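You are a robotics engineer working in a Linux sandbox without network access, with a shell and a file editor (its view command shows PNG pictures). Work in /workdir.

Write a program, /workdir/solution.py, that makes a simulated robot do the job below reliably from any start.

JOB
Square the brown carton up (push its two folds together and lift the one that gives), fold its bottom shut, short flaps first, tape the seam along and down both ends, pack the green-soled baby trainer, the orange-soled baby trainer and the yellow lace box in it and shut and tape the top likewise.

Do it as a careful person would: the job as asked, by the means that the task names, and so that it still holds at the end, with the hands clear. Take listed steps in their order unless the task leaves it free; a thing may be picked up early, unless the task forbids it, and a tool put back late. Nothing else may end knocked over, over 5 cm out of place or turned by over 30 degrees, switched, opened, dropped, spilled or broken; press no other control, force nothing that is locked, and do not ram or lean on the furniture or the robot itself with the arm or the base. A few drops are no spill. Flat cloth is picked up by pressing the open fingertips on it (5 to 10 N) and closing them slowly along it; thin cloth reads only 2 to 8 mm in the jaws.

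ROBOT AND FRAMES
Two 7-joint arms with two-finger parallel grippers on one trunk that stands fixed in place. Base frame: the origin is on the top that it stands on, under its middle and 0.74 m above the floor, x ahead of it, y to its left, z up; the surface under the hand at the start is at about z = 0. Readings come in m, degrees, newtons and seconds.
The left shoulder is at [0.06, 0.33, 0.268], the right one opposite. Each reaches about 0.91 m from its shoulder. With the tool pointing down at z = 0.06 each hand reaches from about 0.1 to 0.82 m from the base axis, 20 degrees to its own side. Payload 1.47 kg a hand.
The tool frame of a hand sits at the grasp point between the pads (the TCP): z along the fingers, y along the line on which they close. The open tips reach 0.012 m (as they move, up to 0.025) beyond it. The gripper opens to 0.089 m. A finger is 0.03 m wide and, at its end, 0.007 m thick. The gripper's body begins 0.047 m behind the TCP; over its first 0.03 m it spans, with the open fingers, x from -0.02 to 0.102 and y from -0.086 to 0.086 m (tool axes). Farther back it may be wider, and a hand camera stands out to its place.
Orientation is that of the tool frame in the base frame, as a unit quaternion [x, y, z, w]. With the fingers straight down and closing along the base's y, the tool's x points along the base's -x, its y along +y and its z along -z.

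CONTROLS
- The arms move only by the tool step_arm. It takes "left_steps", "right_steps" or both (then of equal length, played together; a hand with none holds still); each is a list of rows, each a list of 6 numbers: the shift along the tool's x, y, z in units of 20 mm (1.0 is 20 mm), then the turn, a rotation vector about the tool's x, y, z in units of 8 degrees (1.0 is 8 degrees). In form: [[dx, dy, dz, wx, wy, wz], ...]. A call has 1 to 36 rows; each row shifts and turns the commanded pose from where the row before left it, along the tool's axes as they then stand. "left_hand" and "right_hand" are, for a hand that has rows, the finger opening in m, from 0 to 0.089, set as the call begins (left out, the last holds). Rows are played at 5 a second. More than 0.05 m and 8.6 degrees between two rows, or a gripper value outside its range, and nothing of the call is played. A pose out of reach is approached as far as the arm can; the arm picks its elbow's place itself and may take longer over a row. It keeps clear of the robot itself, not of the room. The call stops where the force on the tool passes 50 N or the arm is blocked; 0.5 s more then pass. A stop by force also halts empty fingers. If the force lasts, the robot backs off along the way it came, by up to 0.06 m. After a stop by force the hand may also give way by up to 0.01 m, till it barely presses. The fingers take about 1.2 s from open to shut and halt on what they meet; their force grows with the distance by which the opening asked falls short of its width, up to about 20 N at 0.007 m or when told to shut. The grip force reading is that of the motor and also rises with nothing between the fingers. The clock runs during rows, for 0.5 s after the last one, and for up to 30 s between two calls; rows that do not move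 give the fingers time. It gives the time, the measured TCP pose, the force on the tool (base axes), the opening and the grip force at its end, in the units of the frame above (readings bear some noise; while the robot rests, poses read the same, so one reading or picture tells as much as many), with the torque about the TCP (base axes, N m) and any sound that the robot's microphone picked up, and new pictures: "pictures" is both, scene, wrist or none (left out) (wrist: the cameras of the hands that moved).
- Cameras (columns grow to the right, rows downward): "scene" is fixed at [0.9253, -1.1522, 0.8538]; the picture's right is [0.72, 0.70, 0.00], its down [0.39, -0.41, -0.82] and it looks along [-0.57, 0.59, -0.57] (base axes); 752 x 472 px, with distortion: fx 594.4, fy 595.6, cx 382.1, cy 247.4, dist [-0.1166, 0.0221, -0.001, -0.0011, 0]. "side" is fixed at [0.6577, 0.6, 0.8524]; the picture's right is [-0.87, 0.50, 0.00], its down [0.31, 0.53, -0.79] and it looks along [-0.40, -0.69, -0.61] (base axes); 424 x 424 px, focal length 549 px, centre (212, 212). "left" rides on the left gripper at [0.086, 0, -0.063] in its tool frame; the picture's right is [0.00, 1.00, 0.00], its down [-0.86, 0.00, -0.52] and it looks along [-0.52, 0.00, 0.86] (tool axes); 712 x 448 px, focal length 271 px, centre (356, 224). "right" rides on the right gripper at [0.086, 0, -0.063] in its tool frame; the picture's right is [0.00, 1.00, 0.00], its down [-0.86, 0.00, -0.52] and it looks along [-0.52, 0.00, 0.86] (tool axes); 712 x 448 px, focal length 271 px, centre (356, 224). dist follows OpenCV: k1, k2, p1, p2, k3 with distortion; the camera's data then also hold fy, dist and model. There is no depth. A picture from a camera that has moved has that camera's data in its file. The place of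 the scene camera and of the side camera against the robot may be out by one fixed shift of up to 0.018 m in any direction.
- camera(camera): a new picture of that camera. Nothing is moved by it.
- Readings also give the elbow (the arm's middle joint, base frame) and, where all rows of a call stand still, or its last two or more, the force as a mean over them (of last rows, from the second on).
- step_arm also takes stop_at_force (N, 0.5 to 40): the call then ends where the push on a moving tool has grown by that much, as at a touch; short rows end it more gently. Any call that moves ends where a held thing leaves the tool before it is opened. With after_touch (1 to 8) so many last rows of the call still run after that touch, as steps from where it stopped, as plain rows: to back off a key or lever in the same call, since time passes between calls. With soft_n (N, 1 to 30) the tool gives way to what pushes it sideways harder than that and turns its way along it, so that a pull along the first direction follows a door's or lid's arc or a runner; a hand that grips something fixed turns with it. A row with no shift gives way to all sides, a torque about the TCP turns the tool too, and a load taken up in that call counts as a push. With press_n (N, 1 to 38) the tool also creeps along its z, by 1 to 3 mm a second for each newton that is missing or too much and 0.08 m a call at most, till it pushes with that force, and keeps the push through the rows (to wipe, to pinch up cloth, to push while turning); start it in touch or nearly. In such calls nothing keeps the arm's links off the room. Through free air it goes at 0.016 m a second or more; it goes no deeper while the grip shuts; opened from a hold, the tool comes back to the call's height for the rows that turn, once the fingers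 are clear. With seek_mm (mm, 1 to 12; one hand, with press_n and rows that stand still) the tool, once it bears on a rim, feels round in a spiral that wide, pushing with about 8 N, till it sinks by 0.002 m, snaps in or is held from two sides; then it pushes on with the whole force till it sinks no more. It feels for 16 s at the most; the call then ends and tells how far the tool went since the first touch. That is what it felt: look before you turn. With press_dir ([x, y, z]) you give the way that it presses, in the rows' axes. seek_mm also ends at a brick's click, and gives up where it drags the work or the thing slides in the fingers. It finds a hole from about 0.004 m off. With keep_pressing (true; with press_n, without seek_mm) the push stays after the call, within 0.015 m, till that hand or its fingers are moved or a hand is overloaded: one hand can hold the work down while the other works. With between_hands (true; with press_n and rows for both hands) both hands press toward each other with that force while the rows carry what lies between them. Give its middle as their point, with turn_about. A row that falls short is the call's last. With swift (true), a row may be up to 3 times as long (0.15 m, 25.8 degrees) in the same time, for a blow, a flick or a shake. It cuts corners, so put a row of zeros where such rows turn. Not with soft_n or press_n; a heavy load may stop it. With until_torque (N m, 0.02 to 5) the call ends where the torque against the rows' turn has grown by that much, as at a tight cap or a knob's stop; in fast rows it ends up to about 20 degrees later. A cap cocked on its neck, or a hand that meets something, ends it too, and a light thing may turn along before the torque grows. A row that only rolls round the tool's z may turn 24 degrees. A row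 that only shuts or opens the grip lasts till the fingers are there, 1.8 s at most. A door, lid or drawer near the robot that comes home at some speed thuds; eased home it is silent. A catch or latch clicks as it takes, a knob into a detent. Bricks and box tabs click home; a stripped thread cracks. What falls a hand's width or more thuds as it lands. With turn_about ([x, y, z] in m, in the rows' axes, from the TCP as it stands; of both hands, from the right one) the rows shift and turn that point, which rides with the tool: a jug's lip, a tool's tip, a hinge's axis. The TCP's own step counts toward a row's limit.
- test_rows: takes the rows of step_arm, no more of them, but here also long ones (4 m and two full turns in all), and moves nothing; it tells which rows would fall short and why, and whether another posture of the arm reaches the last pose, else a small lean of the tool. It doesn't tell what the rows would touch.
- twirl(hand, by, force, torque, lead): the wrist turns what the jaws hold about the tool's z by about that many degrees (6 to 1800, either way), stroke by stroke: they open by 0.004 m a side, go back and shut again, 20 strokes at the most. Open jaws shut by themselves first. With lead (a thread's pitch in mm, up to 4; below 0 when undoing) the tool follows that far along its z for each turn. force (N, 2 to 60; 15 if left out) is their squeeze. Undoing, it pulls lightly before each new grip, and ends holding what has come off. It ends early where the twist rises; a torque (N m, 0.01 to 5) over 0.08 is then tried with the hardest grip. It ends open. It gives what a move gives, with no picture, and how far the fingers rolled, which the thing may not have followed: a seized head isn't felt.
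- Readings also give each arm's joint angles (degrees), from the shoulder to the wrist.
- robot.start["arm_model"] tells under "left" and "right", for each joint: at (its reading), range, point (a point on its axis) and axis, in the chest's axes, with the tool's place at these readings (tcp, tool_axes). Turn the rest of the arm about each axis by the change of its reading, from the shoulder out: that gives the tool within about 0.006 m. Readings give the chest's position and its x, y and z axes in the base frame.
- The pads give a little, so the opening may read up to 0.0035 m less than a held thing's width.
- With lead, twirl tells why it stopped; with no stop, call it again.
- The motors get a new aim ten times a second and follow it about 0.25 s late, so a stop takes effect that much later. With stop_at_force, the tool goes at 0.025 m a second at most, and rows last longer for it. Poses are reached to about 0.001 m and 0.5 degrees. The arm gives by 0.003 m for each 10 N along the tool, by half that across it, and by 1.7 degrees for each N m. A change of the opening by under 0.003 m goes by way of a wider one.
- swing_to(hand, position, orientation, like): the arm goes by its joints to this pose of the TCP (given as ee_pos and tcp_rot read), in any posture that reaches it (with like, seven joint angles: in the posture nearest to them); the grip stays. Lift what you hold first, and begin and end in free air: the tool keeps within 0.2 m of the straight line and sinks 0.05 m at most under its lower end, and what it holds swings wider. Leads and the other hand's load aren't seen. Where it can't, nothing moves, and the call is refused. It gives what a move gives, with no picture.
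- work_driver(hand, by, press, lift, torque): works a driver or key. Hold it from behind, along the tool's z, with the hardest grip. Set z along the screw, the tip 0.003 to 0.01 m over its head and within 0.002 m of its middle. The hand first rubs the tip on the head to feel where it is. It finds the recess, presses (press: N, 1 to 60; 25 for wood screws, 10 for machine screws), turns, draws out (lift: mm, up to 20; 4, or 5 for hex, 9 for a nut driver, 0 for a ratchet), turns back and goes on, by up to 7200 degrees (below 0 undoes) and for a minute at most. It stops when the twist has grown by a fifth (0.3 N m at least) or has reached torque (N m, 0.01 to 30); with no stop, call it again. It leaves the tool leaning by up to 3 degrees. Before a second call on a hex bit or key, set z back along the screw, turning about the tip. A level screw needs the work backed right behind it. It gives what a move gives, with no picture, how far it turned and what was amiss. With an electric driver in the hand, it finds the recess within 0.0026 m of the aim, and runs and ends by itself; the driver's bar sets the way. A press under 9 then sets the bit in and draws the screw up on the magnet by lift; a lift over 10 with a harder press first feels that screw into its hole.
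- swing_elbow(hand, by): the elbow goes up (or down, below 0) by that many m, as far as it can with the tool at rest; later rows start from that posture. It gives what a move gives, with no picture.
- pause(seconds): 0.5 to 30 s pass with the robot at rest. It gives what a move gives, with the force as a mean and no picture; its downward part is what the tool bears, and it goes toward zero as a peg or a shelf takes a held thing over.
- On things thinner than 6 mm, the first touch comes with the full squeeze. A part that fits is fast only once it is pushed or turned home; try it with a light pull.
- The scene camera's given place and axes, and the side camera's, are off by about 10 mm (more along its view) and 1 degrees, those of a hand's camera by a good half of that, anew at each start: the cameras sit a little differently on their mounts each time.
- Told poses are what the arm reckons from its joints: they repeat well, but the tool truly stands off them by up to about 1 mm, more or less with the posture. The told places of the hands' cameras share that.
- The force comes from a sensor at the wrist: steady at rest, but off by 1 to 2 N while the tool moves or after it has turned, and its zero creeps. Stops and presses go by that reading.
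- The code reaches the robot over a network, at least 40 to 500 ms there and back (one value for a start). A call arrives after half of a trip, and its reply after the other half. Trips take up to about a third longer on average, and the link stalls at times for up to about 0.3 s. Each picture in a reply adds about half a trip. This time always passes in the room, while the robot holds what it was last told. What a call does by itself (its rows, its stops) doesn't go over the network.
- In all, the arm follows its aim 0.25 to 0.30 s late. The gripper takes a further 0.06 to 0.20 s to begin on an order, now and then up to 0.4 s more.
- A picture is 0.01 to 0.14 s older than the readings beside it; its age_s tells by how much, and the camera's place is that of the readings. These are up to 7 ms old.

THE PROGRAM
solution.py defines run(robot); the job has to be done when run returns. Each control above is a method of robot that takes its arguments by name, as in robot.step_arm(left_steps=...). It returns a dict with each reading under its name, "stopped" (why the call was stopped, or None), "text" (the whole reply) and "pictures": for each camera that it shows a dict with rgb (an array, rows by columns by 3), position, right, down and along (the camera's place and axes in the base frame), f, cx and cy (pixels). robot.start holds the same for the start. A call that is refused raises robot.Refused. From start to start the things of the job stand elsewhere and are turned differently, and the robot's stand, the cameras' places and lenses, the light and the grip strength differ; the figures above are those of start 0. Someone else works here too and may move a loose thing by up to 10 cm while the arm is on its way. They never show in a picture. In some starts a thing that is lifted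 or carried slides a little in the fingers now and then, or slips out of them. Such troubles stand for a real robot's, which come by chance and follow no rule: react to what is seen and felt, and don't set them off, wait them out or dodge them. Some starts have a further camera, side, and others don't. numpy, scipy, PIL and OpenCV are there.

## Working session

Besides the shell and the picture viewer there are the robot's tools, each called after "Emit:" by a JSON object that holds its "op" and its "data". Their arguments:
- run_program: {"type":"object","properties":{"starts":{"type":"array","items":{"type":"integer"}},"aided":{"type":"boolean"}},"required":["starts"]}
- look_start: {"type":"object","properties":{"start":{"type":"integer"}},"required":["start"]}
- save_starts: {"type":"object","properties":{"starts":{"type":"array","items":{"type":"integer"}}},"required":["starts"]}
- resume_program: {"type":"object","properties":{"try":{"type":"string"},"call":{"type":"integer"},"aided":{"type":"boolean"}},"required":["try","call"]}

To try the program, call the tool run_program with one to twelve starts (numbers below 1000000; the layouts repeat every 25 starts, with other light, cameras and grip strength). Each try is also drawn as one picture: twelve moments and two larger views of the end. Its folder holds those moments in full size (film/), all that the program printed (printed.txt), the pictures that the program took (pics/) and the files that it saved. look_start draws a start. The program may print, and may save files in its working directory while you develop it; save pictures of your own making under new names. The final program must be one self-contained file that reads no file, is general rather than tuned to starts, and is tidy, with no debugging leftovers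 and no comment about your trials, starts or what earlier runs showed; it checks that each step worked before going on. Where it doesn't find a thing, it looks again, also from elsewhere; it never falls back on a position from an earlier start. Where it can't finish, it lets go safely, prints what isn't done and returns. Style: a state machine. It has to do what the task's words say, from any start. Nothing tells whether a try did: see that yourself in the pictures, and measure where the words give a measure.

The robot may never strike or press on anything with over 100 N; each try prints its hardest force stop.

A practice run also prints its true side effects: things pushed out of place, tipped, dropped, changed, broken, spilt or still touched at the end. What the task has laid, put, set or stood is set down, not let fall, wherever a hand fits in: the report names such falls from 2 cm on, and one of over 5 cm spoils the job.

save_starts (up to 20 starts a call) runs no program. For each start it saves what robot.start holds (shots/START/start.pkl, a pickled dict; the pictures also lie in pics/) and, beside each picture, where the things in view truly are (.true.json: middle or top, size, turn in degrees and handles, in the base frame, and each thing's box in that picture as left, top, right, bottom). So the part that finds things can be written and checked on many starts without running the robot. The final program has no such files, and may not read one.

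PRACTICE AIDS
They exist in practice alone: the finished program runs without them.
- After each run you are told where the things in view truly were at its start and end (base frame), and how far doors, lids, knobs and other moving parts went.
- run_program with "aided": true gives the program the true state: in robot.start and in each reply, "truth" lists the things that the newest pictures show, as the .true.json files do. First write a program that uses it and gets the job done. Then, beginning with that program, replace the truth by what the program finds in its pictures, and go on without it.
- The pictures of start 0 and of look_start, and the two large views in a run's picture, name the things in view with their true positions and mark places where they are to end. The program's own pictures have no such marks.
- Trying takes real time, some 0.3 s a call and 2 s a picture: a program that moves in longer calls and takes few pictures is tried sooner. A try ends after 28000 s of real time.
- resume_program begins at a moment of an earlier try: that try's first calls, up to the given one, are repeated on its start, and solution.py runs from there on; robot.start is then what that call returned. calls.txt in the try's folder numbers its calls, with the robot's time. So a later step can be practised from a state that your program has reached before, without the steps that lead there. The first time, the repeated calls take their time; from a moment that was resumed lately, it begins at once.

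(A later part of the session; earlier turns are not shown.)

```bash
cd /workdir && cat src/c_things.py src/d1_sight.py
```

```text
# ---------------------------------------------------------------- the things

GREEN, ORANGE, LACES = 'green-soled trainer', 'orange-soled trainer', 'lace box'
GUN, CARTON, LEAFLET = 'tape gun', 'carton', 'leaflet'
GOODS = (LACES, ORANGE, GREEN)

# A thing's frame lies on the table under it. A trainer's x points to its toe, the gun's to its nose.
EXTENT = {GREEN: ((-0.074, 0.074), (-0.0265, 0.0265), (0, 0.058)),
          ORANGE: ((-0.074, 0.074), (-0.0265, 0.0265), (0, 0.058)),
          LACES: ((-0.045, 0.045), (-0.02, 0.02), (0, 0.026)),
          GUN: ((-0.153, 0.153), (-0.056, 0.069), (0, 0.058))}

# How a thing may lie once it has fallen over: its roll and pitch, the height of its middle, where a hand
# takes it, and by how much that hand has to roll it on for it to settle on its next side.
Tumble = collections.namedtuple('Tumble', 'roll pitch height grip righting')
TRAINER_TUMBLES = [Tumble(109 * side, 0, 0.019, (-0.022, -0.0055 * side, 0.035), -76 * side) for side in (1, -1)]
TUMBLES = {GREEN: TRAINER_TUMBLES, ORANGE: TRAINER_TUMBLES, LACES: [Tumble(90, 0, 0.02, (0, 0, 0.037), -57)],
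           GUN: [Tumble(90, -6.3, 0.0404, (0.033, 0, 0.089), -60), Tumble(-90, -21.2, 0.0553, (0.036, 0, 0.088), 60),
                 Tumble(180, -2, 0.027, (-0.067, 0.012, 0.031), 85)]}

# The carton's y runs along its seams. While it lies, its frame is under the long wall that is
# lowest, its top flaps point along x, and the fold that gives is toward -y.
LENGTH, WIDTH, WALL, FLAP, CARD = 0.22, 0.15, 0.092, 0.075, 0.004
TUBE = WALL + 2 * FLAP
END, FLANK = LENGTH / 2 + CARD, WIDTH / 2 + CARD

# The stances that the carton goes through, with its reach along x and its height in each.
FLAT, LYING, INVERTED, ON_SIDE, UPRIGHT = 'flat', 'lying', 'inverted', 'on its side', 'upright'
REACH = {FLAT: TUBE / 2, LYING: TUBE / 2, INVERTED: FLANK, ON_SIDE: 0.0855, UPRIGHT: FLANK}
HEIGHT = {FLAT: 0.013, LYING: 2 * FLANK, INVERTED: 0.171, ON_SIDE: 2 * FLANK, UPRIGHT: 0.096}
SHEET = ((-TUBE / 2, TUBE / 2), (-LENGTH / 2 - WIDTH, LENGTH / 2), (0, HEIGHT[FLAT]))

GUN_GRIP, GUN_NECK, GUN_NOSE = (-0.112, -0.012, 0.03), (-0.046, -0.012, 0.031), (0.151, 0, 0)
GUN_ROLL, GUN_ROLLER, ROLLER_RADIUS = (0.035, 0.015, 0.029), (0.139, -0.044, 0.029), 0.012
GUN_BALLS = np.array([(0.139, -0.044, z, 0.013) for z in (0.01, 0.029, 0.048)]
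                     + [(0.105, -0.015, z, 0.018) for z in (0.012, 0.044)]
                     + [(0.035 + 0.032 * cos(a), 0.015 + 0.032 * sin(a), z, 0.024)
                        for a in range(0, 360, 45) for z in (0.016, 0.042)]
                     + [(x, -0.012, 0.029, 0.02) for x in (-0.035, -0.07, -0.105, -0.14)] + [(-0.015, y, 0.008, 0.015) for y in (-0.012, 0.01)])

# The leaflet's frame is at the middle of its front edge, with x pointing in under its face.
LEAFLET_WIDTH, LEAFLET_FACE, LEAFLET_LEAN = 0.42, 0.297, 26.8


def corners(ranges):
    return np.array(list(itertools.product(*ranges)), float)


def tumbled(name, tumble):
    """The frame of a fallen thing, from the table under its middle."""
    return raised(turn(Y, tumble.pitch) @ turn(X, tumble.roll), tumble.height) @ shift(0, 0, -EXTENT[name][2][1] / 2)


def footprint(name, pose, margin=0.0):
    """Points spread over the patch of table that a thing covers."""
    along, across, _ = np.add(EXTENT[name], (-margin, margin))
    return apply(pose, corners((np.linspace(*along, 9), np.linspace(*across, 4), [0.01])))


def blocks_of(name, pose):
    if name == LEAFLET:
        across = -LEAFLET_WIDTH / 2, LEAFLET_WIDTH / 2
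        return [Block(pose @ turn(Y, LEAFLET_LEAN), (0, 0.06), across, (0, LEAFLET_FACE)), Block(pose, (0.01, 0.2), across, (0, 0.01))]
    return [Block(pose, *EXTENT[name])]


def carton_blocks(pose, stance):
    if stance == FLAT:
        return [Block(pose, *SHEET)]
    flaps = 0.06 if stance in (INVERTED, UPRIGHT) else 0
    return [Block(pose, (-REACH[stance], REACH[stance]), (-END, END), (0, HEIGHT[stance] + flaps))]


def oval(x, y, z, length, width=None, count=12):
    angles = np.linspace(0, 360, count, endpoint=False)
    return np.c_[x + length / 2 * cos(angles), y + (width or length) / 2 * sin(angles), np.full(count, z)]


def border(ranges, out):
    """Points round the top of a box, this far outside it."""
    along, across = (np.linspace(low - out, high + out, 5) for low, high in ranges[:2])
    return np.array([(x, y, ranges[2][1]) for x in along for y in across if x in along[::4] or y in across[::4]])


# A thing is found by its marks, and then measured by the outlines of its parts, which are listed by colour.
# The parts may depend on further values, each within about its spread of 0.
Looks = collections.namedtuple('Looks', 'marks parts spreads', defaults=[()])


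def box_looks(colour, ranges):
    marks = [(colour, border(ranges, -0.006)), ('not ' + colour, border(ranges, 0.008))]
    return Looks(marks, lambda: {colour: [corners(ranges)]})


def trainer_looks(colour):
    marks = [('pale', oval(-0.042, 0, 0.057, 0.02, 0.008)), (colour, oval(-0.043, 0, 0.057, 0.044, 0.028)),
             (colour, oval(-0.004, 0, 0.052, 0.03, 0.01)), ('black', oval(0.042, 0, 0.035, 0.02, 0.012))]
    heel = np.vstack([oval(-0.04, 0, 0.003, 0.068, 0.047), oval(-0.042, 0, 0.03, 0.06, 0.042), oval(-0.044, 0, 0.057, 0.05, 0.03)])
    front = np.vstack([oval(0.014, 0, 0.004, 0.11, 0.054), oval(0.02, 0, 0.02, 0.108, 0.052), oval(-0.01, 0, 0.05, 0.04, 0.02)])
    return Looks(marks, lambda: {'not grey or buff': [heel, front], 'pale': [oval(-0.042, 0, 0.0578, 0.036, 0.019, 24)]})


def gun_looks():
    marks = [('red', oval(0.035, 0.015, 0.056, 0.056)), ('orange', oval(0.035, 0.015, 0.054, 0.093)),
             ('red', oval(-0.09, -0.012, 0.04, 0.11, 0.008))]
    return Looks(marks, lambda: {'red': [oval(0.035, 0.015, 0.055, 0.073, count=24), gun_handle()]})


def gun_handle():
    return np.array([(x, -0.012 + y, 0.029 + z) for x in (-0.152, -0.026) for y, z, _ in oval(0, 0, 0, 0.024, 0.036)])


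def fallen_looks(name, tumble):
    frame, side = tumbled(name, tumble), np.sign(tumble.roll)
    if name == LACES:
        return box_looks('yellow', np.sort(apply(frame, np.transpose(EXTENT[name])).T))
    if name == GUN:
        colour, drums = 'red or orange', ((0.035, 0.015, 0.108), (*GUN_ROLLER[:2], 2 * ROLLER_RADIUS))
        parts = [gun_handle(), *(np.vstack([oval(x, y, z, size, count=24) for z in (0.005, 0.053)]) for x, y, size in drums)]
        on_roll = oval(0.035, 0.052, 0.012, 0.05, 0.004) if tumble.roll == 180 else oval(0.035, 0.015, 0.029, 0.085, 0.004)
        marks = [('red', apply(frame, oval(-0.122, -0.012, 0.029, 0.055, 0.004))), (colour, apply(frame, on_roll))]
    else:
        (colour, parts), _ = LOOKS[name].parts().items()
        marks = [({GREEN: 'green', ORANGE: 'red'}[name], oval(-0.046, 0.009 * side, 0.041, 0.036, 0.006)),
                 ('black', oval(0, 0.028 * side, 0.026, 0.1, 0.002)), (colour, oval(-0.035, -0.018 * side, 0.028, 0.04, 0.006)),
                 (colour[4:], oval(0.055, -0.028 * side, 0.004, 0.02, 0.004))]
    return Looks(marks, lambda: {colour: [apply(frame, part) for part in parts]})


def carton_looks(stance, flaps):
    """Once the carton is squared, its shape has a skew and, while it stands, a change of angle for each upper flap."""
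    if stance == FLAT:
        return box_looks('card', SHEET)
    reach, height = REACH[stance], HEIGHT[stance]
    inside = np.add(((-reach, reach), (-END, END), (0, height)), (CARD, -CARD))

    def parts(skew=0.0, *bends):
        shear = np.eye(4)
        shear[1, 0 if flaps else 2] = skew
        shapes = [np.vstack([corners(inside + CARD * np.outer(axis, (-1, 1))) for axis in (X, Y, Z)])]
        for k, bend in enumerate(bends):
            out, half, z = ((LENGTH / 2, WIDTH / 2 - CARD, height - 2 * CARD), (WIDTH / 2, LENGTH / 2, height - CARD))[k % 2]
            hinge = turn(Z, 90 - 90 * k) @ shift(out, 0, z) @ turn(Y, -flaps[k % 2] - bend)
            shapes.append(apply(hinge, corners(((0, CARD), (-half, half), (0, FLAP)))))
        return {'card': [apply(shear, shape) for shape in shapes]}

    marks = [('card', border(((-reach, reach), (-END, END), (0, z)), -0.007)) for z in (0.007, height - 0.007)]
    if flaps and not flaps[1]:
        marks.append(('card', corners(((-WIDTH / 2, WIDTH / 2), (-0.1, 0, 0.1), [height + FLAP - 0.02]))))
    return Looks(marks, parts, (0.05, 8, 8, 8, 8) if flaps else (0.05,))


LOOKS = {GREEN: trainer_looks('green'), ORANGE: trainer_looks('orange'), GUN: gun_looks(),
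         LACES: box_looks('yellow', EXTENT[LACES])}
LOOKS.update({(name, tumble): fallen_looks(name, tumble) for name in TUMBLES for tumble in TUMBLES[name]})
FLAP_TIPS = [apply(turn(Z, 90 - 90 * k), corners(([(END, FLANK)[k % 2] - CARD / 2], np.linspace(-0.06, 0.06, 7), [FLAP - 0.02])))
             for k in range(4)]


# ---------------------------------------------------------------- pictures

# Ranges of hue, saturation and brightness, once the bare table is made a grey of brightness 1.
COLOURS = {'card': ((14, 46), (0.23, 1), (0.12, 9)), 'yellow': ((41, 64), (0.36, 1), (0.35, 9)),
           'red': ((-18, 14), (0.36, 1), (0.25, 9)), 'orange': ((10, 38), (0.48, 1), (0.25, 9)),
           'green': ((70, 165), (0.22, 1), (0.25, 9)), 'black': ((-180, 180), (0, 0.4), (0, 0.5)),
           'pale': ((-180, 180), (0, 0.25), (0.6, 9)), 'grey': ((-180, 180), (0, 0.2), (0.48, 1.32)),
           'buff': ((20, 46), (0.2, 0.5), (0.4, 1.6))}
PLAIN_GREY = np.full(3, 160.0)
SPHERE = np.array([p / norm(p) for p in corners([(-1, 0, 1)] * 3) if p.any()])


class View:
    """One picture from a hand's camera, sorted into colours."""

    def __init__(self, hand, picture, balls, mount, grey):
        self.hand, self.rgb, self.focal = hand, picture['rgb'], picture['f']
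        self.centre = np.array([picture['cx'], picture['cy']]) - 0.5
        self.told = shift(picture['position'])
        self.told[:3, :3] = np.column_stack([picture[axis] for axis in ('right', 'down', 'along')])
        self.adjust(mount, grey)
        hidden = np.zeros(self.rgb.shape[:2], np.uint8)
        for points in balls[:, None, :3] + (balls[:, 3, None, None] + 0.006) * SPHERE:
            if apply(self.back, points)[:, 2].min() > 0.01:
                cv2.fillConvexPoly(hidden, cv2.convexHull(self.pixels(points).astype(np.int32)), 1)
        self.clear, self.screens = hidden == 0, []

    def adjust(self, mount, grey):
        """Takes on how the camera truly sits on its mount, and the colour in which it shows the table."""
        self.pose = self.told @ mount
        self.back = inv(self.pose)
        self.hsv = cv2.cvtColor(cv2.GaussianBlur((self.rgb / grey).astype(np.float32), (0, 0), 0.7), cv2.COLOR_RGB2HSV)
        self.hsv[..., 0] = wrap(self.hsv[..., 0])

    def pixels(self, points):
        seen = apply(self.back, points)
        return self.centre + self.focal * seen[..., :2] / np.maximum(seen[..., 2:], 1e-3)

    def rays(self, pixels):
        rays = np.c_[(pixels - self.centre) / self.focal, np.ones(len(pixels))]
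        return rays / norm(rays, axis=1, keepdims=True)

    def read(self, image, points):
        return map_coordinates(image, self.pixels(points).T[::-1], np.float64, order=1).T

    def sees(self, points):
        return np.all([self.read(self.clear, points) > 0.99, *(~block.hides(self.pose[:3, 3], points) for block in self.screens)], axis=0)

    def mask(self, colour):
        if colour.startswith('not '):
            return ~self.mask(colour[4:])
        return np.any([cv2.inRange(self.hsv, *np.array(COLOURS[shade], float).T) for shade in colour.split(' or ')], axis=0)

    def edge_distance(self, colour):
        """For each pixel how far it lies outside the patches of a colour; below 0 inside.

        What a patch encloses belongs to it, unless it is pale as the table is.
        """
        patches = cv2.morphologyEx((self.mask(colour) & self.clear).astype(np.uint8), cv2.MORPH_CLOSE, np.ones((3, 3)))
        outlines = cv2.findContours(patches, cv2.RETR_LIST if colour == 'pale' else cv2.RETR_EXTERNAL, cv2.CHAIN_APPROX_SIMPLE)[0]
        filled = cv2.drawContours(0 * patches, [c for c in outlines if cv2.contourArea(c) > 40], -1, 1, -1)
        outside, inside = (cv2.distanceTransform(m, cv2.DIST_L2, cv2.DIST_MASK_PRECISE) for m in (1 - filled, filled | ~self.clear))
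        return cv2.GaussianBlur(np.clip(outside - inside + filled - 0.5, -50, 50), (0, 0), 1)

    def outline(self, parts):
        """Points along the visible outline of some convex parts, as weights on the parts' corners."""
        points = np.vstack(parts)
        pixels, unit = self.pixels(points).astype(np.float32), np.eye(len(points))
        indices = np.split(np.arange(len(points)), np.cumsum([len(part) for part in parts])[:-1])
        rings = [k[cv2.convexHull(pixels[k], returnPoints=False).ravel()] for k in indices]
        weights = []
        for ring in rings:
            for i, j in zip(ring, np.roll(ring, 1)):
                count = int(np.clip(norm(pixels[i] - pixels[j]) / 5, 1, 40))
                for share in (np.arange(count) + 0.5) / count:
                    weight = share * unit[i] + (1 - share) * unit[j]
                    if all(cv2.pointPolygonTest(pixels[other], weight @ pixels, True) < 0.5 for other in rings if other is not ring):
                        weights.append(weight)
        weights = np.reshape(weights, (-1, len(points)))
        return weights[self.sees(weights @ points)]


def share_of(views, colour, points):
    """For each point the share of the views seeing it that show the colour there; NaN if none sees it."""
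    seen = np.array([view.sees(points) for view in views])
    shown = np.array([view.read(view.mask(colour), points) for view in views])
    return (shown * seen).sum(0) / np.where(seen.any(0), seen.sum(0), np.nan)


def search(views, marks, area, yaws):
    """The few poses on the table at which the marks, pairs of a colour and points, match the views best."""
    cell = 0.005
    margin = int(max(norm(points[:, :2], axis=1).max() for _, points in marks) / cell) + 2
    xs, ys = (np.arange(low - margin * cell, high + margin * cell, cell) for low, high in area)
    size = len(xs) - 2 * margin, len(ys) - 2 * margin
    scores = np.ones((len(yaws), *size))
    for colour, points in marks:
        shares = share_of(views, colour, np.stack(np.meshgrid(xs, ys, points[:, 2].mean(), indexing='ij'), -1)[:, :, 0])
        shares = cv2.GaussianBlur(np.nan_to_num(shares, nan=0.8 if colour.startswith('not') else 0.2), (0, 0), 0.7)
        for k, yaw in enumerate(yaws):
            offsets = np.round(apply(turn(Z, yaw), points)[:, :2] / cell).astype(int) + margin
            scores[k] *= np.mean([shares[i:i + size[0], j:j + size[1]] for i, j in offsets], 0)
    scores **= 1 / len(marks)
    found, least = [], max(0.45, 0.88 * scores.max())
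    while scores.max() > least and len(found) < 4:
        k, i, j = np.unravel_index(scores.argmax(), scores.shape)
        found.append(on_table(xs[i + margin], ys[j + margin], yaws[k]))
        scores[:, max(i - 15, 0):i + 16, max(j - 15, 0):j + 16] = 0
    return found


def fit_outline(views, looks, start):
    """Moves and shapes a thing till the outlines of its parts run round the patches of their colours.

    Returns the share of the outlines that does, the thing's pose and the further values of its shape.
    """
    spreads = np.array([0.02, 0.02, 10, *looks.spreads])
    edges = {(view, colour): view.edge_distance(colour) for view in views for colour in looks.parts()}

    def parts_at(values):
        T = start @ on_table(*(values * spreads)[:3])
        return {colour: [apply(T, part) for part in parts] for colour, parts in looks.parts(*(values * spreads)[3:]).items()}

    def misses(values, outlines):
        parts = parts_at(values)
        return np.concatenate([view.read(edge, outlines[view, colour] @ np.vstack(parts[colour])) for (view, colour), edge in edges.items()])

    values = np.zeros(len(spreads))
    for tolerance in (6, 3, 1.5, 1):
        outlines = {(view, colour): view.outline(parts_at(values)[colour]) for view, colour in edges}
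        values = least_squares(lambda values: np.r_[misses(values, outlines), values], values, loss='cauchy',
                               f_scale=tolerance, xtol=1e-3, max_nfev=25).x
    left, values = misses(values, outlines), values * spreads
    fit = np.count_nonzero(np.abs(left) < 3) / max(len(left), 20) if norm(values[:2]) < 0.12 else 0
    return fit, start @ on_table(*values[:3]), values[3:]


def crossing(view_a, rays_a, view_b, rays_b, mounts):
    """Where pairs of rays from two views meet, by how many pixels they miss, and the sine of their angle."""
    A, B = view_a.told @ mounts[view_a.hand], view_b.told @ mounts[view_b.hand]
    a, b, base = rays_a @ A[:3, :3].T, rays_b @ B[:3, :3].T, B[:3, 3] - A[:3, 3]
    normal = np.cross(a, b)
    sine = norm(normal, axis=1) + 1e-9
    depth = (np.cross(base, b) * normal).sum(1) / sine ** 2
    return A[:3, 3] + depth[:, None] * a, view_a.focal * (normal @ base) / sine / np.clip(depth, 0.01, 0.6), sine


def match_features(views):
    """For each two views the rays to the features that both show."""
    found = []
    for view in views:
        keys, descriptors = cv2.SIFT_create(contrastThreshold=0.015).detectAndCompute(view.rgb, view.clear.astype(np.uint8))
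        if len(keys) > 2:
            found.append((view, view.rays(np.array([key.pt for key in keys]) - 0.25), descriptors))
    pairs = []
    for (view_a, rays_a, seen_a), (view_b, rays_b, seen_b) in itertools.combinations(found, 2):
        matches = [m for m, n in cv2.BFMatcher().knnMatch(seen_a, seen_b, 2) if m.distance < 0.8 * n.distance]
        a, b = rays_a[[m.queryIdx for m in matches]], rays_b[[m.trainIdx for m in matches]]
        _, miss, sine = crossing(view_a, a, view_b, b, dict.fromkeys(HANDS, BASE))
        good = (np.abs(miss) < 14) & (sine > 0.12)
        pairs.append((view_a, a[good], view_b, b[good]))
    return pairs


def calibrate(pairs):
    """How each camera must be off its told place for the rays to the same features to meet."""
    def mounts(values):
        return {hand: shift(v[:3] * 0.005) @ turn(v[3:], 0.5) for hand, v in zip(HANDS, values.reshape(2, 6))}

    values = np.zeros(12)
    for tolerance in (3, 1, 0.5):
        values = least_squares(lambda v: np.concatenate([crossing(*pair, mounts(v))[1] for pair in pairs] + [0.3 * v]),
                               values, loss='cauchy', f_scale=tolerance, xtol=1e-3).x
    return mounts(values)


def table_grey(views):
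    pixels = np.vstack([cv2.blur(view.rgb, (5, 5))[view.clear][::7] for view in views]) + 1.0
    grey = PLAIN_GREY
    for tint in (1.4, 1.12, 1.08):
        ratios = pixels / grey
        grey = np.median(pixels[(ratios.max(1) < tint * ratios.min(1)) & (ratios.min(1) > 0.55)], axis=0)
    return grey


def find_leaflet(pairs, mounts):
    """The leaflet's pose, from the features that lie in a plane leaning as its face does; None if too few do."""
    points = np.vstack([p[(np.abs(miss) < 1) & (sine > 0.2)] for p, miss, sine in (crossing(*pair, mounts) for pair in pairs)])
    points = points[Block(BASE, (-0.5, 0.65), (-0.9, 0.45), (0.065, 0.28)).distance(points) < 0]
    face, heading = points[:0], 0
    for yaw in range(0, 360, 2):
        depths = points @ (turn(Z, yaw) @ turn(Y, LEAFLET_LEAN))[:3, 0]
        for in_plane in np.abs(depths - depths[::5, None]) < 0.005:
            if in_plane.sum() > len(face):
                face, heading = points[in_plane], yaw
    if len(face) < 25:
        return None
    x, y, z = apply(turn(Z, -heading), face).T
    slope, offset = np.polyfit(y, x - z * sin(LEAFLET_LEAN) / cos(LEAFLET_LEAN), 1)
    middles = np.arange(y.min(), y.max(), 0.002)
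    covered = (np.abs(y - middles[:, None]) < LEAFLET_WIDTH / 2).sum(1)
    middle = middles[covered >= covered.max() - 1].mean()
    return turn(Z, heading) @ on_table(offset + slope * middle, middle, -np.degrees(slope))


def locate(views, looks, area, yaws, guesses=()):
    """Where a thing is: (how well it fits, pose, further values of its shape)."""
    fits = [fit_outline(views, looks, start) for start in [*search(views, looks.marks, area, yaws), *guesses]]
    return max(fits, key=lambda fit: fit[0], default=(0, None, None))


def locate_fallen(views, name, area, yaws):
    """Where a thing lies fallen over: (how well it fits, pose, tumble). Its outline alone does not tell the sides apart."""
    def likelihood(option):
        fit, place, tumble = option
        shares = [np.nan_to_num(share_of(views, colour, apply(place, points))).mean() for colour, points in LOOKS[name, tumble].marks]
        return fit * np.prod(shares)

    starts = [start for tumble in TUMBLES[name] for start in search(views, LOOKS[name, tumble].marks, area, yaws)]
    options = [(*fit_outline(views, LOOKS[name, tumble], start)[:2], tumble) for tumble in TUMBLES[name] for start in starts]
    return max(options, key=likelihood, default=(0, None, None))


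def facing_sheet(views, sheet):
    """The flat carton's outline is the same either way round, but the slots between its upper flaps are not."""
    def slot_brightness(T):
        lines = [apply(T, corners(((-0.11, -0.09, -0.07, 0.07, 0.09, 0.11), [LENGTH / 2 - WIDTH + off], [0.01])))
                 for off in np.arange(-0.008, 0.009, 0.001)]
        return min(np.concatenate([view.read(view.hsv[..., 2], line)[view.sees(line)] for view in views] + [[1]]).mean() for line in lines)

    return min(sheet, sheet @ on_table(0, -WIDTH, 180), key=slot_brightness)
```

```bash
cd /workdir && ./mk && awk '{l=length($0); if(l>140)a++; else if(l>130)b++; else if(l>120)c++} END{print a,b,c,NR}' solution.py; python3 -m pyflakes solution.py; python3 -m black --version; python3 -m pycodestyle --version; python3 -m ruff --version; cat mk; awk 'length($0)>120 {print FILENAME":"FNR": "$0}' src/*.py | sed 's/src\///' | cut -c1-175
```

```text
6 19 36 2148
#!/bin/bash
# ./mk            final program;  ./mk a b ..  program + dev/hook.py + dev/a.py + dev/b.py
cd /workdir; cat src/*.py $( [ $# -gt 0 ] && echo dev/hook.py; for a in "$@"; do echo dev/$a.py; done) > solution.py; python3 -m py_compile solution.py
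b_arm.py:239:         for (i, (left_strain, left)), (j, (right_strain, right)) in itertools.product(*(enumerate(options[hand]) for hand in HANDS)):
b_arm.py:275:             needed = np.minimum((at_ends[:, None] + (0.0002 + berth / 40) * away).min(2), np.add([[0.05], [0.03], [0.06]], berth))
b_arm.py:279:             return (distances > needed).all(0) & (tipped * lever < 2) & (arm.spare_travel(Q) > min(8, *arm.spare_travel(ends)) - 1)
b_arm.py:307:             return tree[random.integers(len(tree))][-1] + random.normal(0, 1.5 * scatter, 7) * random.integers(2, size=7)
c_things.py:41:                      + [(x, -0.012, 0.029, 0.02) for x in (-0.035, -0.07, -0.105, -0.14)] + [(-0.015, y, 0.008, 0.015) for y in (-0.012, 0.01)])
c_things.py:65:         return [Block(pose @ turn(Y, LEAFLET_LEAN), (0, 0.06), across, (0, LEAFLET_FACE)), Block(pose, (0.01, 0.2), across, (0, 0.01))]
c_things.py:100:     heel = np.vstack([oval(-0.04, 0, 0.003, 0.068, 0.047), oval(-0.042, 0, 0.03, 0.06, 0.042), oval(-0.044, 0, 0.057, 0.05, 0.03)])
c_things.py:101:     front = np.vstack([oval(0.014, 0, 0.004, 0.11, 0.054), oval(0.02, 0, 0.02, 0.108, 0.052), oval(-0.01, 0, 0.05, 0.04, 0.02)])
c_things.py:102:     return Looks(marks, lambda: {'not grey or buff': [heel, front], 'pale': [oval(-0.042, 0, 0.0578, 0.036, 0.019, 24)]})
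c_things.py:121:         parts = [gun_handle(), *(np.vstack([oval(x, y, z, size, count=24) for z in (0.005, 0.053)]) for x, y, size in drums)]
c_things.py:122:         on_roll = oval(0.035, 0.052, 0.012, 0.05, 0.004) if tumble.roll == 180 else oval(0.035, 0.015, 0.029, 0.085, 0.004)
c_things.py:127:                  ('black', oval(0, 0.028 * side, 0.026, 0.1, 0.002)), (colour, oval(-0.035, -0.018 * side, 0.028, 0.04, 0.006)),
c_things.py:144:             out, half, z = ((LENGTH / 2, WIDTH / 2 - CARD, height - 2 * CARD), (WIDTH / 2, LENGTH / 2, height - CARD))[k % 2]
c_things.py:158: FLAP_TIPS = [apply(turn(Z, 90 - 90 * k), corners(([(END, FLANK)[k % 2] - CARD / 2], np.linspace(-0.06, 0.06, 7), [FLAP - 0.02])))
d1_sight.py:49:         return np.all([self.read(self.clear, points) > 0.99, *(~block.hides(self.pose[:3, 3], points) for block in self.screens)], axis=0)
d1_sight.py:54:         return np.any([cv2.inRange(self.hsv, *np.array(COLOURS[shade], float).T) for shade in colour.split(' or ')], axis=0)
d1_sight.py:62:         outlines = cv2.findContours(patches, cv2.RETR_LIST if colour == 'pale' else cv2.RETR_EXTERNAL, cv2.CHAIN_APPROX_SIMPLE)[0]
d1_sight.py:64:         outside, inside = (cv2.distanceTransform(m, cv2.DIST_L2, cv2.DIST_MASK_PRECISE) for m in (1 - filled, filled | ~self.clear))
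d1_sight.py:79:                     if all(cv2.pointPolygonTest(pixels[other], weight @ pixels, True) < 0.5 for other in rings if other is not ring):
d1_sight.py:124:         return {colour: [apply(T, part) for part in parts] for colour, parts in looks.parts(*(values * spreads)[3:]).items()}
d1_sight.py:128:         return np.concatenate([view.read(edge, outlines[view, colour] @ np.vstack(parts[colour])) for (view, colour), edge in edges.items()])
d1_sight.py:154:         keys, descriptors = cv2.SIFT_create(contrastThreshold=0.015).detectAndCompute(view.rgb, view.clear.astype(np.uint8))
d1_sight.py:190:     points = np.vstack([p[(np.abs(miss) < 1) & (sine > 0.2)] for p, miss, sine in (crossing(*pair, mounts) for pair in pairs)])
d1_sight.py:215:     """Where a thing lies fallen over: (how well it fits, pose, tumble). Its outline alone does not tell the sides apart."""
d1_sight.py:218:         shares = [np.nan_to_num(share_of(views, colour, apply(place, points))).mean() for colour, points in LOOKS[name, tumble].marks]
d1_sight.py:222:     options = [(*fit_outline(views, LOOKS[name, tumble], start)[:2], tumble) for tumble in TUMBLES[name] for start in starts]
d1_sight.py:231:         return min(np.concatenate([view.read(view.hsv[..., 2], line)[view.sees(line)] for view in views] + [[1]]).mean() for line in lines)
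d2_eyes.py:66:             rig.obstacles[LEAFLET] = [Block(BASE, (0.15, 1), (-1, 1), (0, 0.28)), Block(BASE, (-1, -0.15), (-1, 1), (0, 0.28))]
d2_eyes.py:103:         self.rig.obstacles[name] = carton_blocks(place, self.stance) if name == CARTON else blocks_of(name, place @ self.attitude(name))
d2_eyes.py:159:         parts = {colour: [apply(inv(hold @ pads), part) for part in group] for colour, group in LOOKS[name].parts().items()}
d2_eyes.py:191:         """Whether tape shows all along the seam and down both ends: redder than the card beside it, or paler where it gleams."""
d2_eyes.py:197:             x, run, _ = corners((np.add.outer((-aside, aside), (-0.004, 0, 0.004)).ravel(), run + np.array([-0.004, 0, 0.004]), [0])).T
e_job.py:8: BENCH, SQUARING_STRIP = Block(BASE, (0.1, BENCH_DEPTH), (-0.28, 0.125), (0, 1)), Block(BASE, (0.2, 0.26), (-0.32, 0.18), (0, 1))
e_job.py:40:     """The way of fingertips that slide a thing. They only turn it while it moves, so they add small circles to a short way."""
e_job.py:43:     return [shift(0.015 * (1 - cos(360 * circles * share)), 0.015 * sin(360 * circles * share), 0) @ blend(first, last, share)
e_job.py:57:     """Poses of the tool in a thing's frame that hold it across its width, the plainest first; by default the firm ones."""
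e_job.py:112:                 for x, z, tilt in ((first, 0.21, 0), (first, 0.09, 0), (first, 0.013, 0), (last, 0.013, lean), (last, 0.21, lean))]
e_job.py:136:         self.last_edge = [self.roller(-0.104, over + 0.018, lean) for lean in range(32, 73, 8)] + [self.roller(-out - 0.01, over + 0.01, 72)]
e_job.py:148:         return shift(apply(self.carton, (0, y, self.top))) @ down(heading) @ turn(Y, pitch) @ shift(0.009, 0, -tip_length(OPEN))
e_job.py:154:                   (self.holding, [self.coming[1], self.first_end[0], self.first_end[-1], self.first_edge, self.along[1]]),
e_job.py:155:                   (raised(self.holding, 0.04), self.along[1:2]), (self.ASIDE, [self.along[1], self.along[-1], self.last_edge[-1]]),
e_job.py:157:         return {LEFT: [left for left, rights in stages for _ in rights], RIGHT: [T for _, rights in stages for T in rights]}
e_job.py:165: RESUME = {'place_sheet': 'clear_bench', 'square_up': 'clear_bench', 'fold_last_flap': 'pin_short_flaps', 'tuck_in': 'pack',
e_job.py:166:           'tape_last_end': 'put_gun_down', **dict.fromkeys(('hold_flaps', 'tape_first_end', 'tape_seam', 'check_seam'), 'take_gun')}
e_job.py:209:             rig.move({hand: [shift(0, -0.1 * T[1, 2], 0.13) @ T] for hand, T in low.items()}, step=0.005, stop_at_force=25)
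e_job.py:274:                  **{'pack the ' + name: name in self.packed for name in GOODS}, 'shut and tape its top': UPRIGHT in self.taped}
e_job.py:291:         waiting = [name for name in GOODS if name not in self.laid_out or nearest(self.bench(), footprint(name, places[name])) < 0]
e_job.py:298:         return ARM_FEET + [block for other, group in self.rig.obstacles.items() if other not in (name, 'table') for block in group]
e_job.py:304:         """Which hand takes a thing by which of the holds to which of the spots, the earlier the better; None if none does."""
e_job.py:338:         """Closes the hand on a thing. Unless it has fallen over, the hand looks on its way down whether it is still there."""
e_job.py:397:         for cost, x, y, yaw in sorted((((x - 0.315) / 0.05) ** 2 - y / 0.03 + (wrap(yaw, period) / 20) ** 2, x, y, yaw) for x, y, yaw in grid):
e_job.py:454:         for cost, hand, hold in self.takings(name, grasps_of(name, (0.035, -0.035), range(-45, 61, 15), leans=(0, 12, -12, 20, -20))):
e_job.py:457:                 cost, found, index = rig.choose([approach(place @ hold) + approach(spot @ hold)[::-1] for spot in spots], [name], [hand], FAIR)
e_job.py:580:         rig.follow({RIGHT: [lifter(angle, 0, press / 2) for angle in range(128, 87, -5)] + [raised(lifter(88, 0.02), 0.08)]},
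e_job.py:586:         """Takes the carton between the hands by its ends. way_of tells each hand's way at a distance from the middle."""
e_job.py:609:         self.between_hands(lambda hand, reach: [T @ edge_on(hand, (0, SIDE[hand] * reach, height), 12, 15) for T in (carton, STANDING_SPOT)])
e_job.py:681:             if rig.move({hand: way[:2]}, step=0.015) and rig.move({hand: way[2:-1]}, step=0.005, angle=3, stop_at_force=10):
e_job.py:695:             point = (0, SIDE[hand] * (LENGTH / 2 - radius * sin(angle) + off * cos(angle)), radius * cos(angle) + off * sin(angle))
e_job.py:771:         ways = [[raised(hold, 0.09), *(lift @ hold)] for lift in np.array(lifts) if min(map(room, lift)) > min(room(BASE) - 0.005, 0.04)]
e_job.py:778:         self.carry(GUN, self.easiest_carry(GUN, holds, spots) or self.easiest_carry(GUN, holds, self.spots_near(GUN, RELAY_SPOT)))
e_job.py:816:         """Rolls the gun along the way, pushing against the normal; returns how often tape was heard to come off the roll.
python3.13: No module named pyflakes
python3.13: No module named black
python3.13: No module named pycodestyle
python3.13: No module named ruff
```

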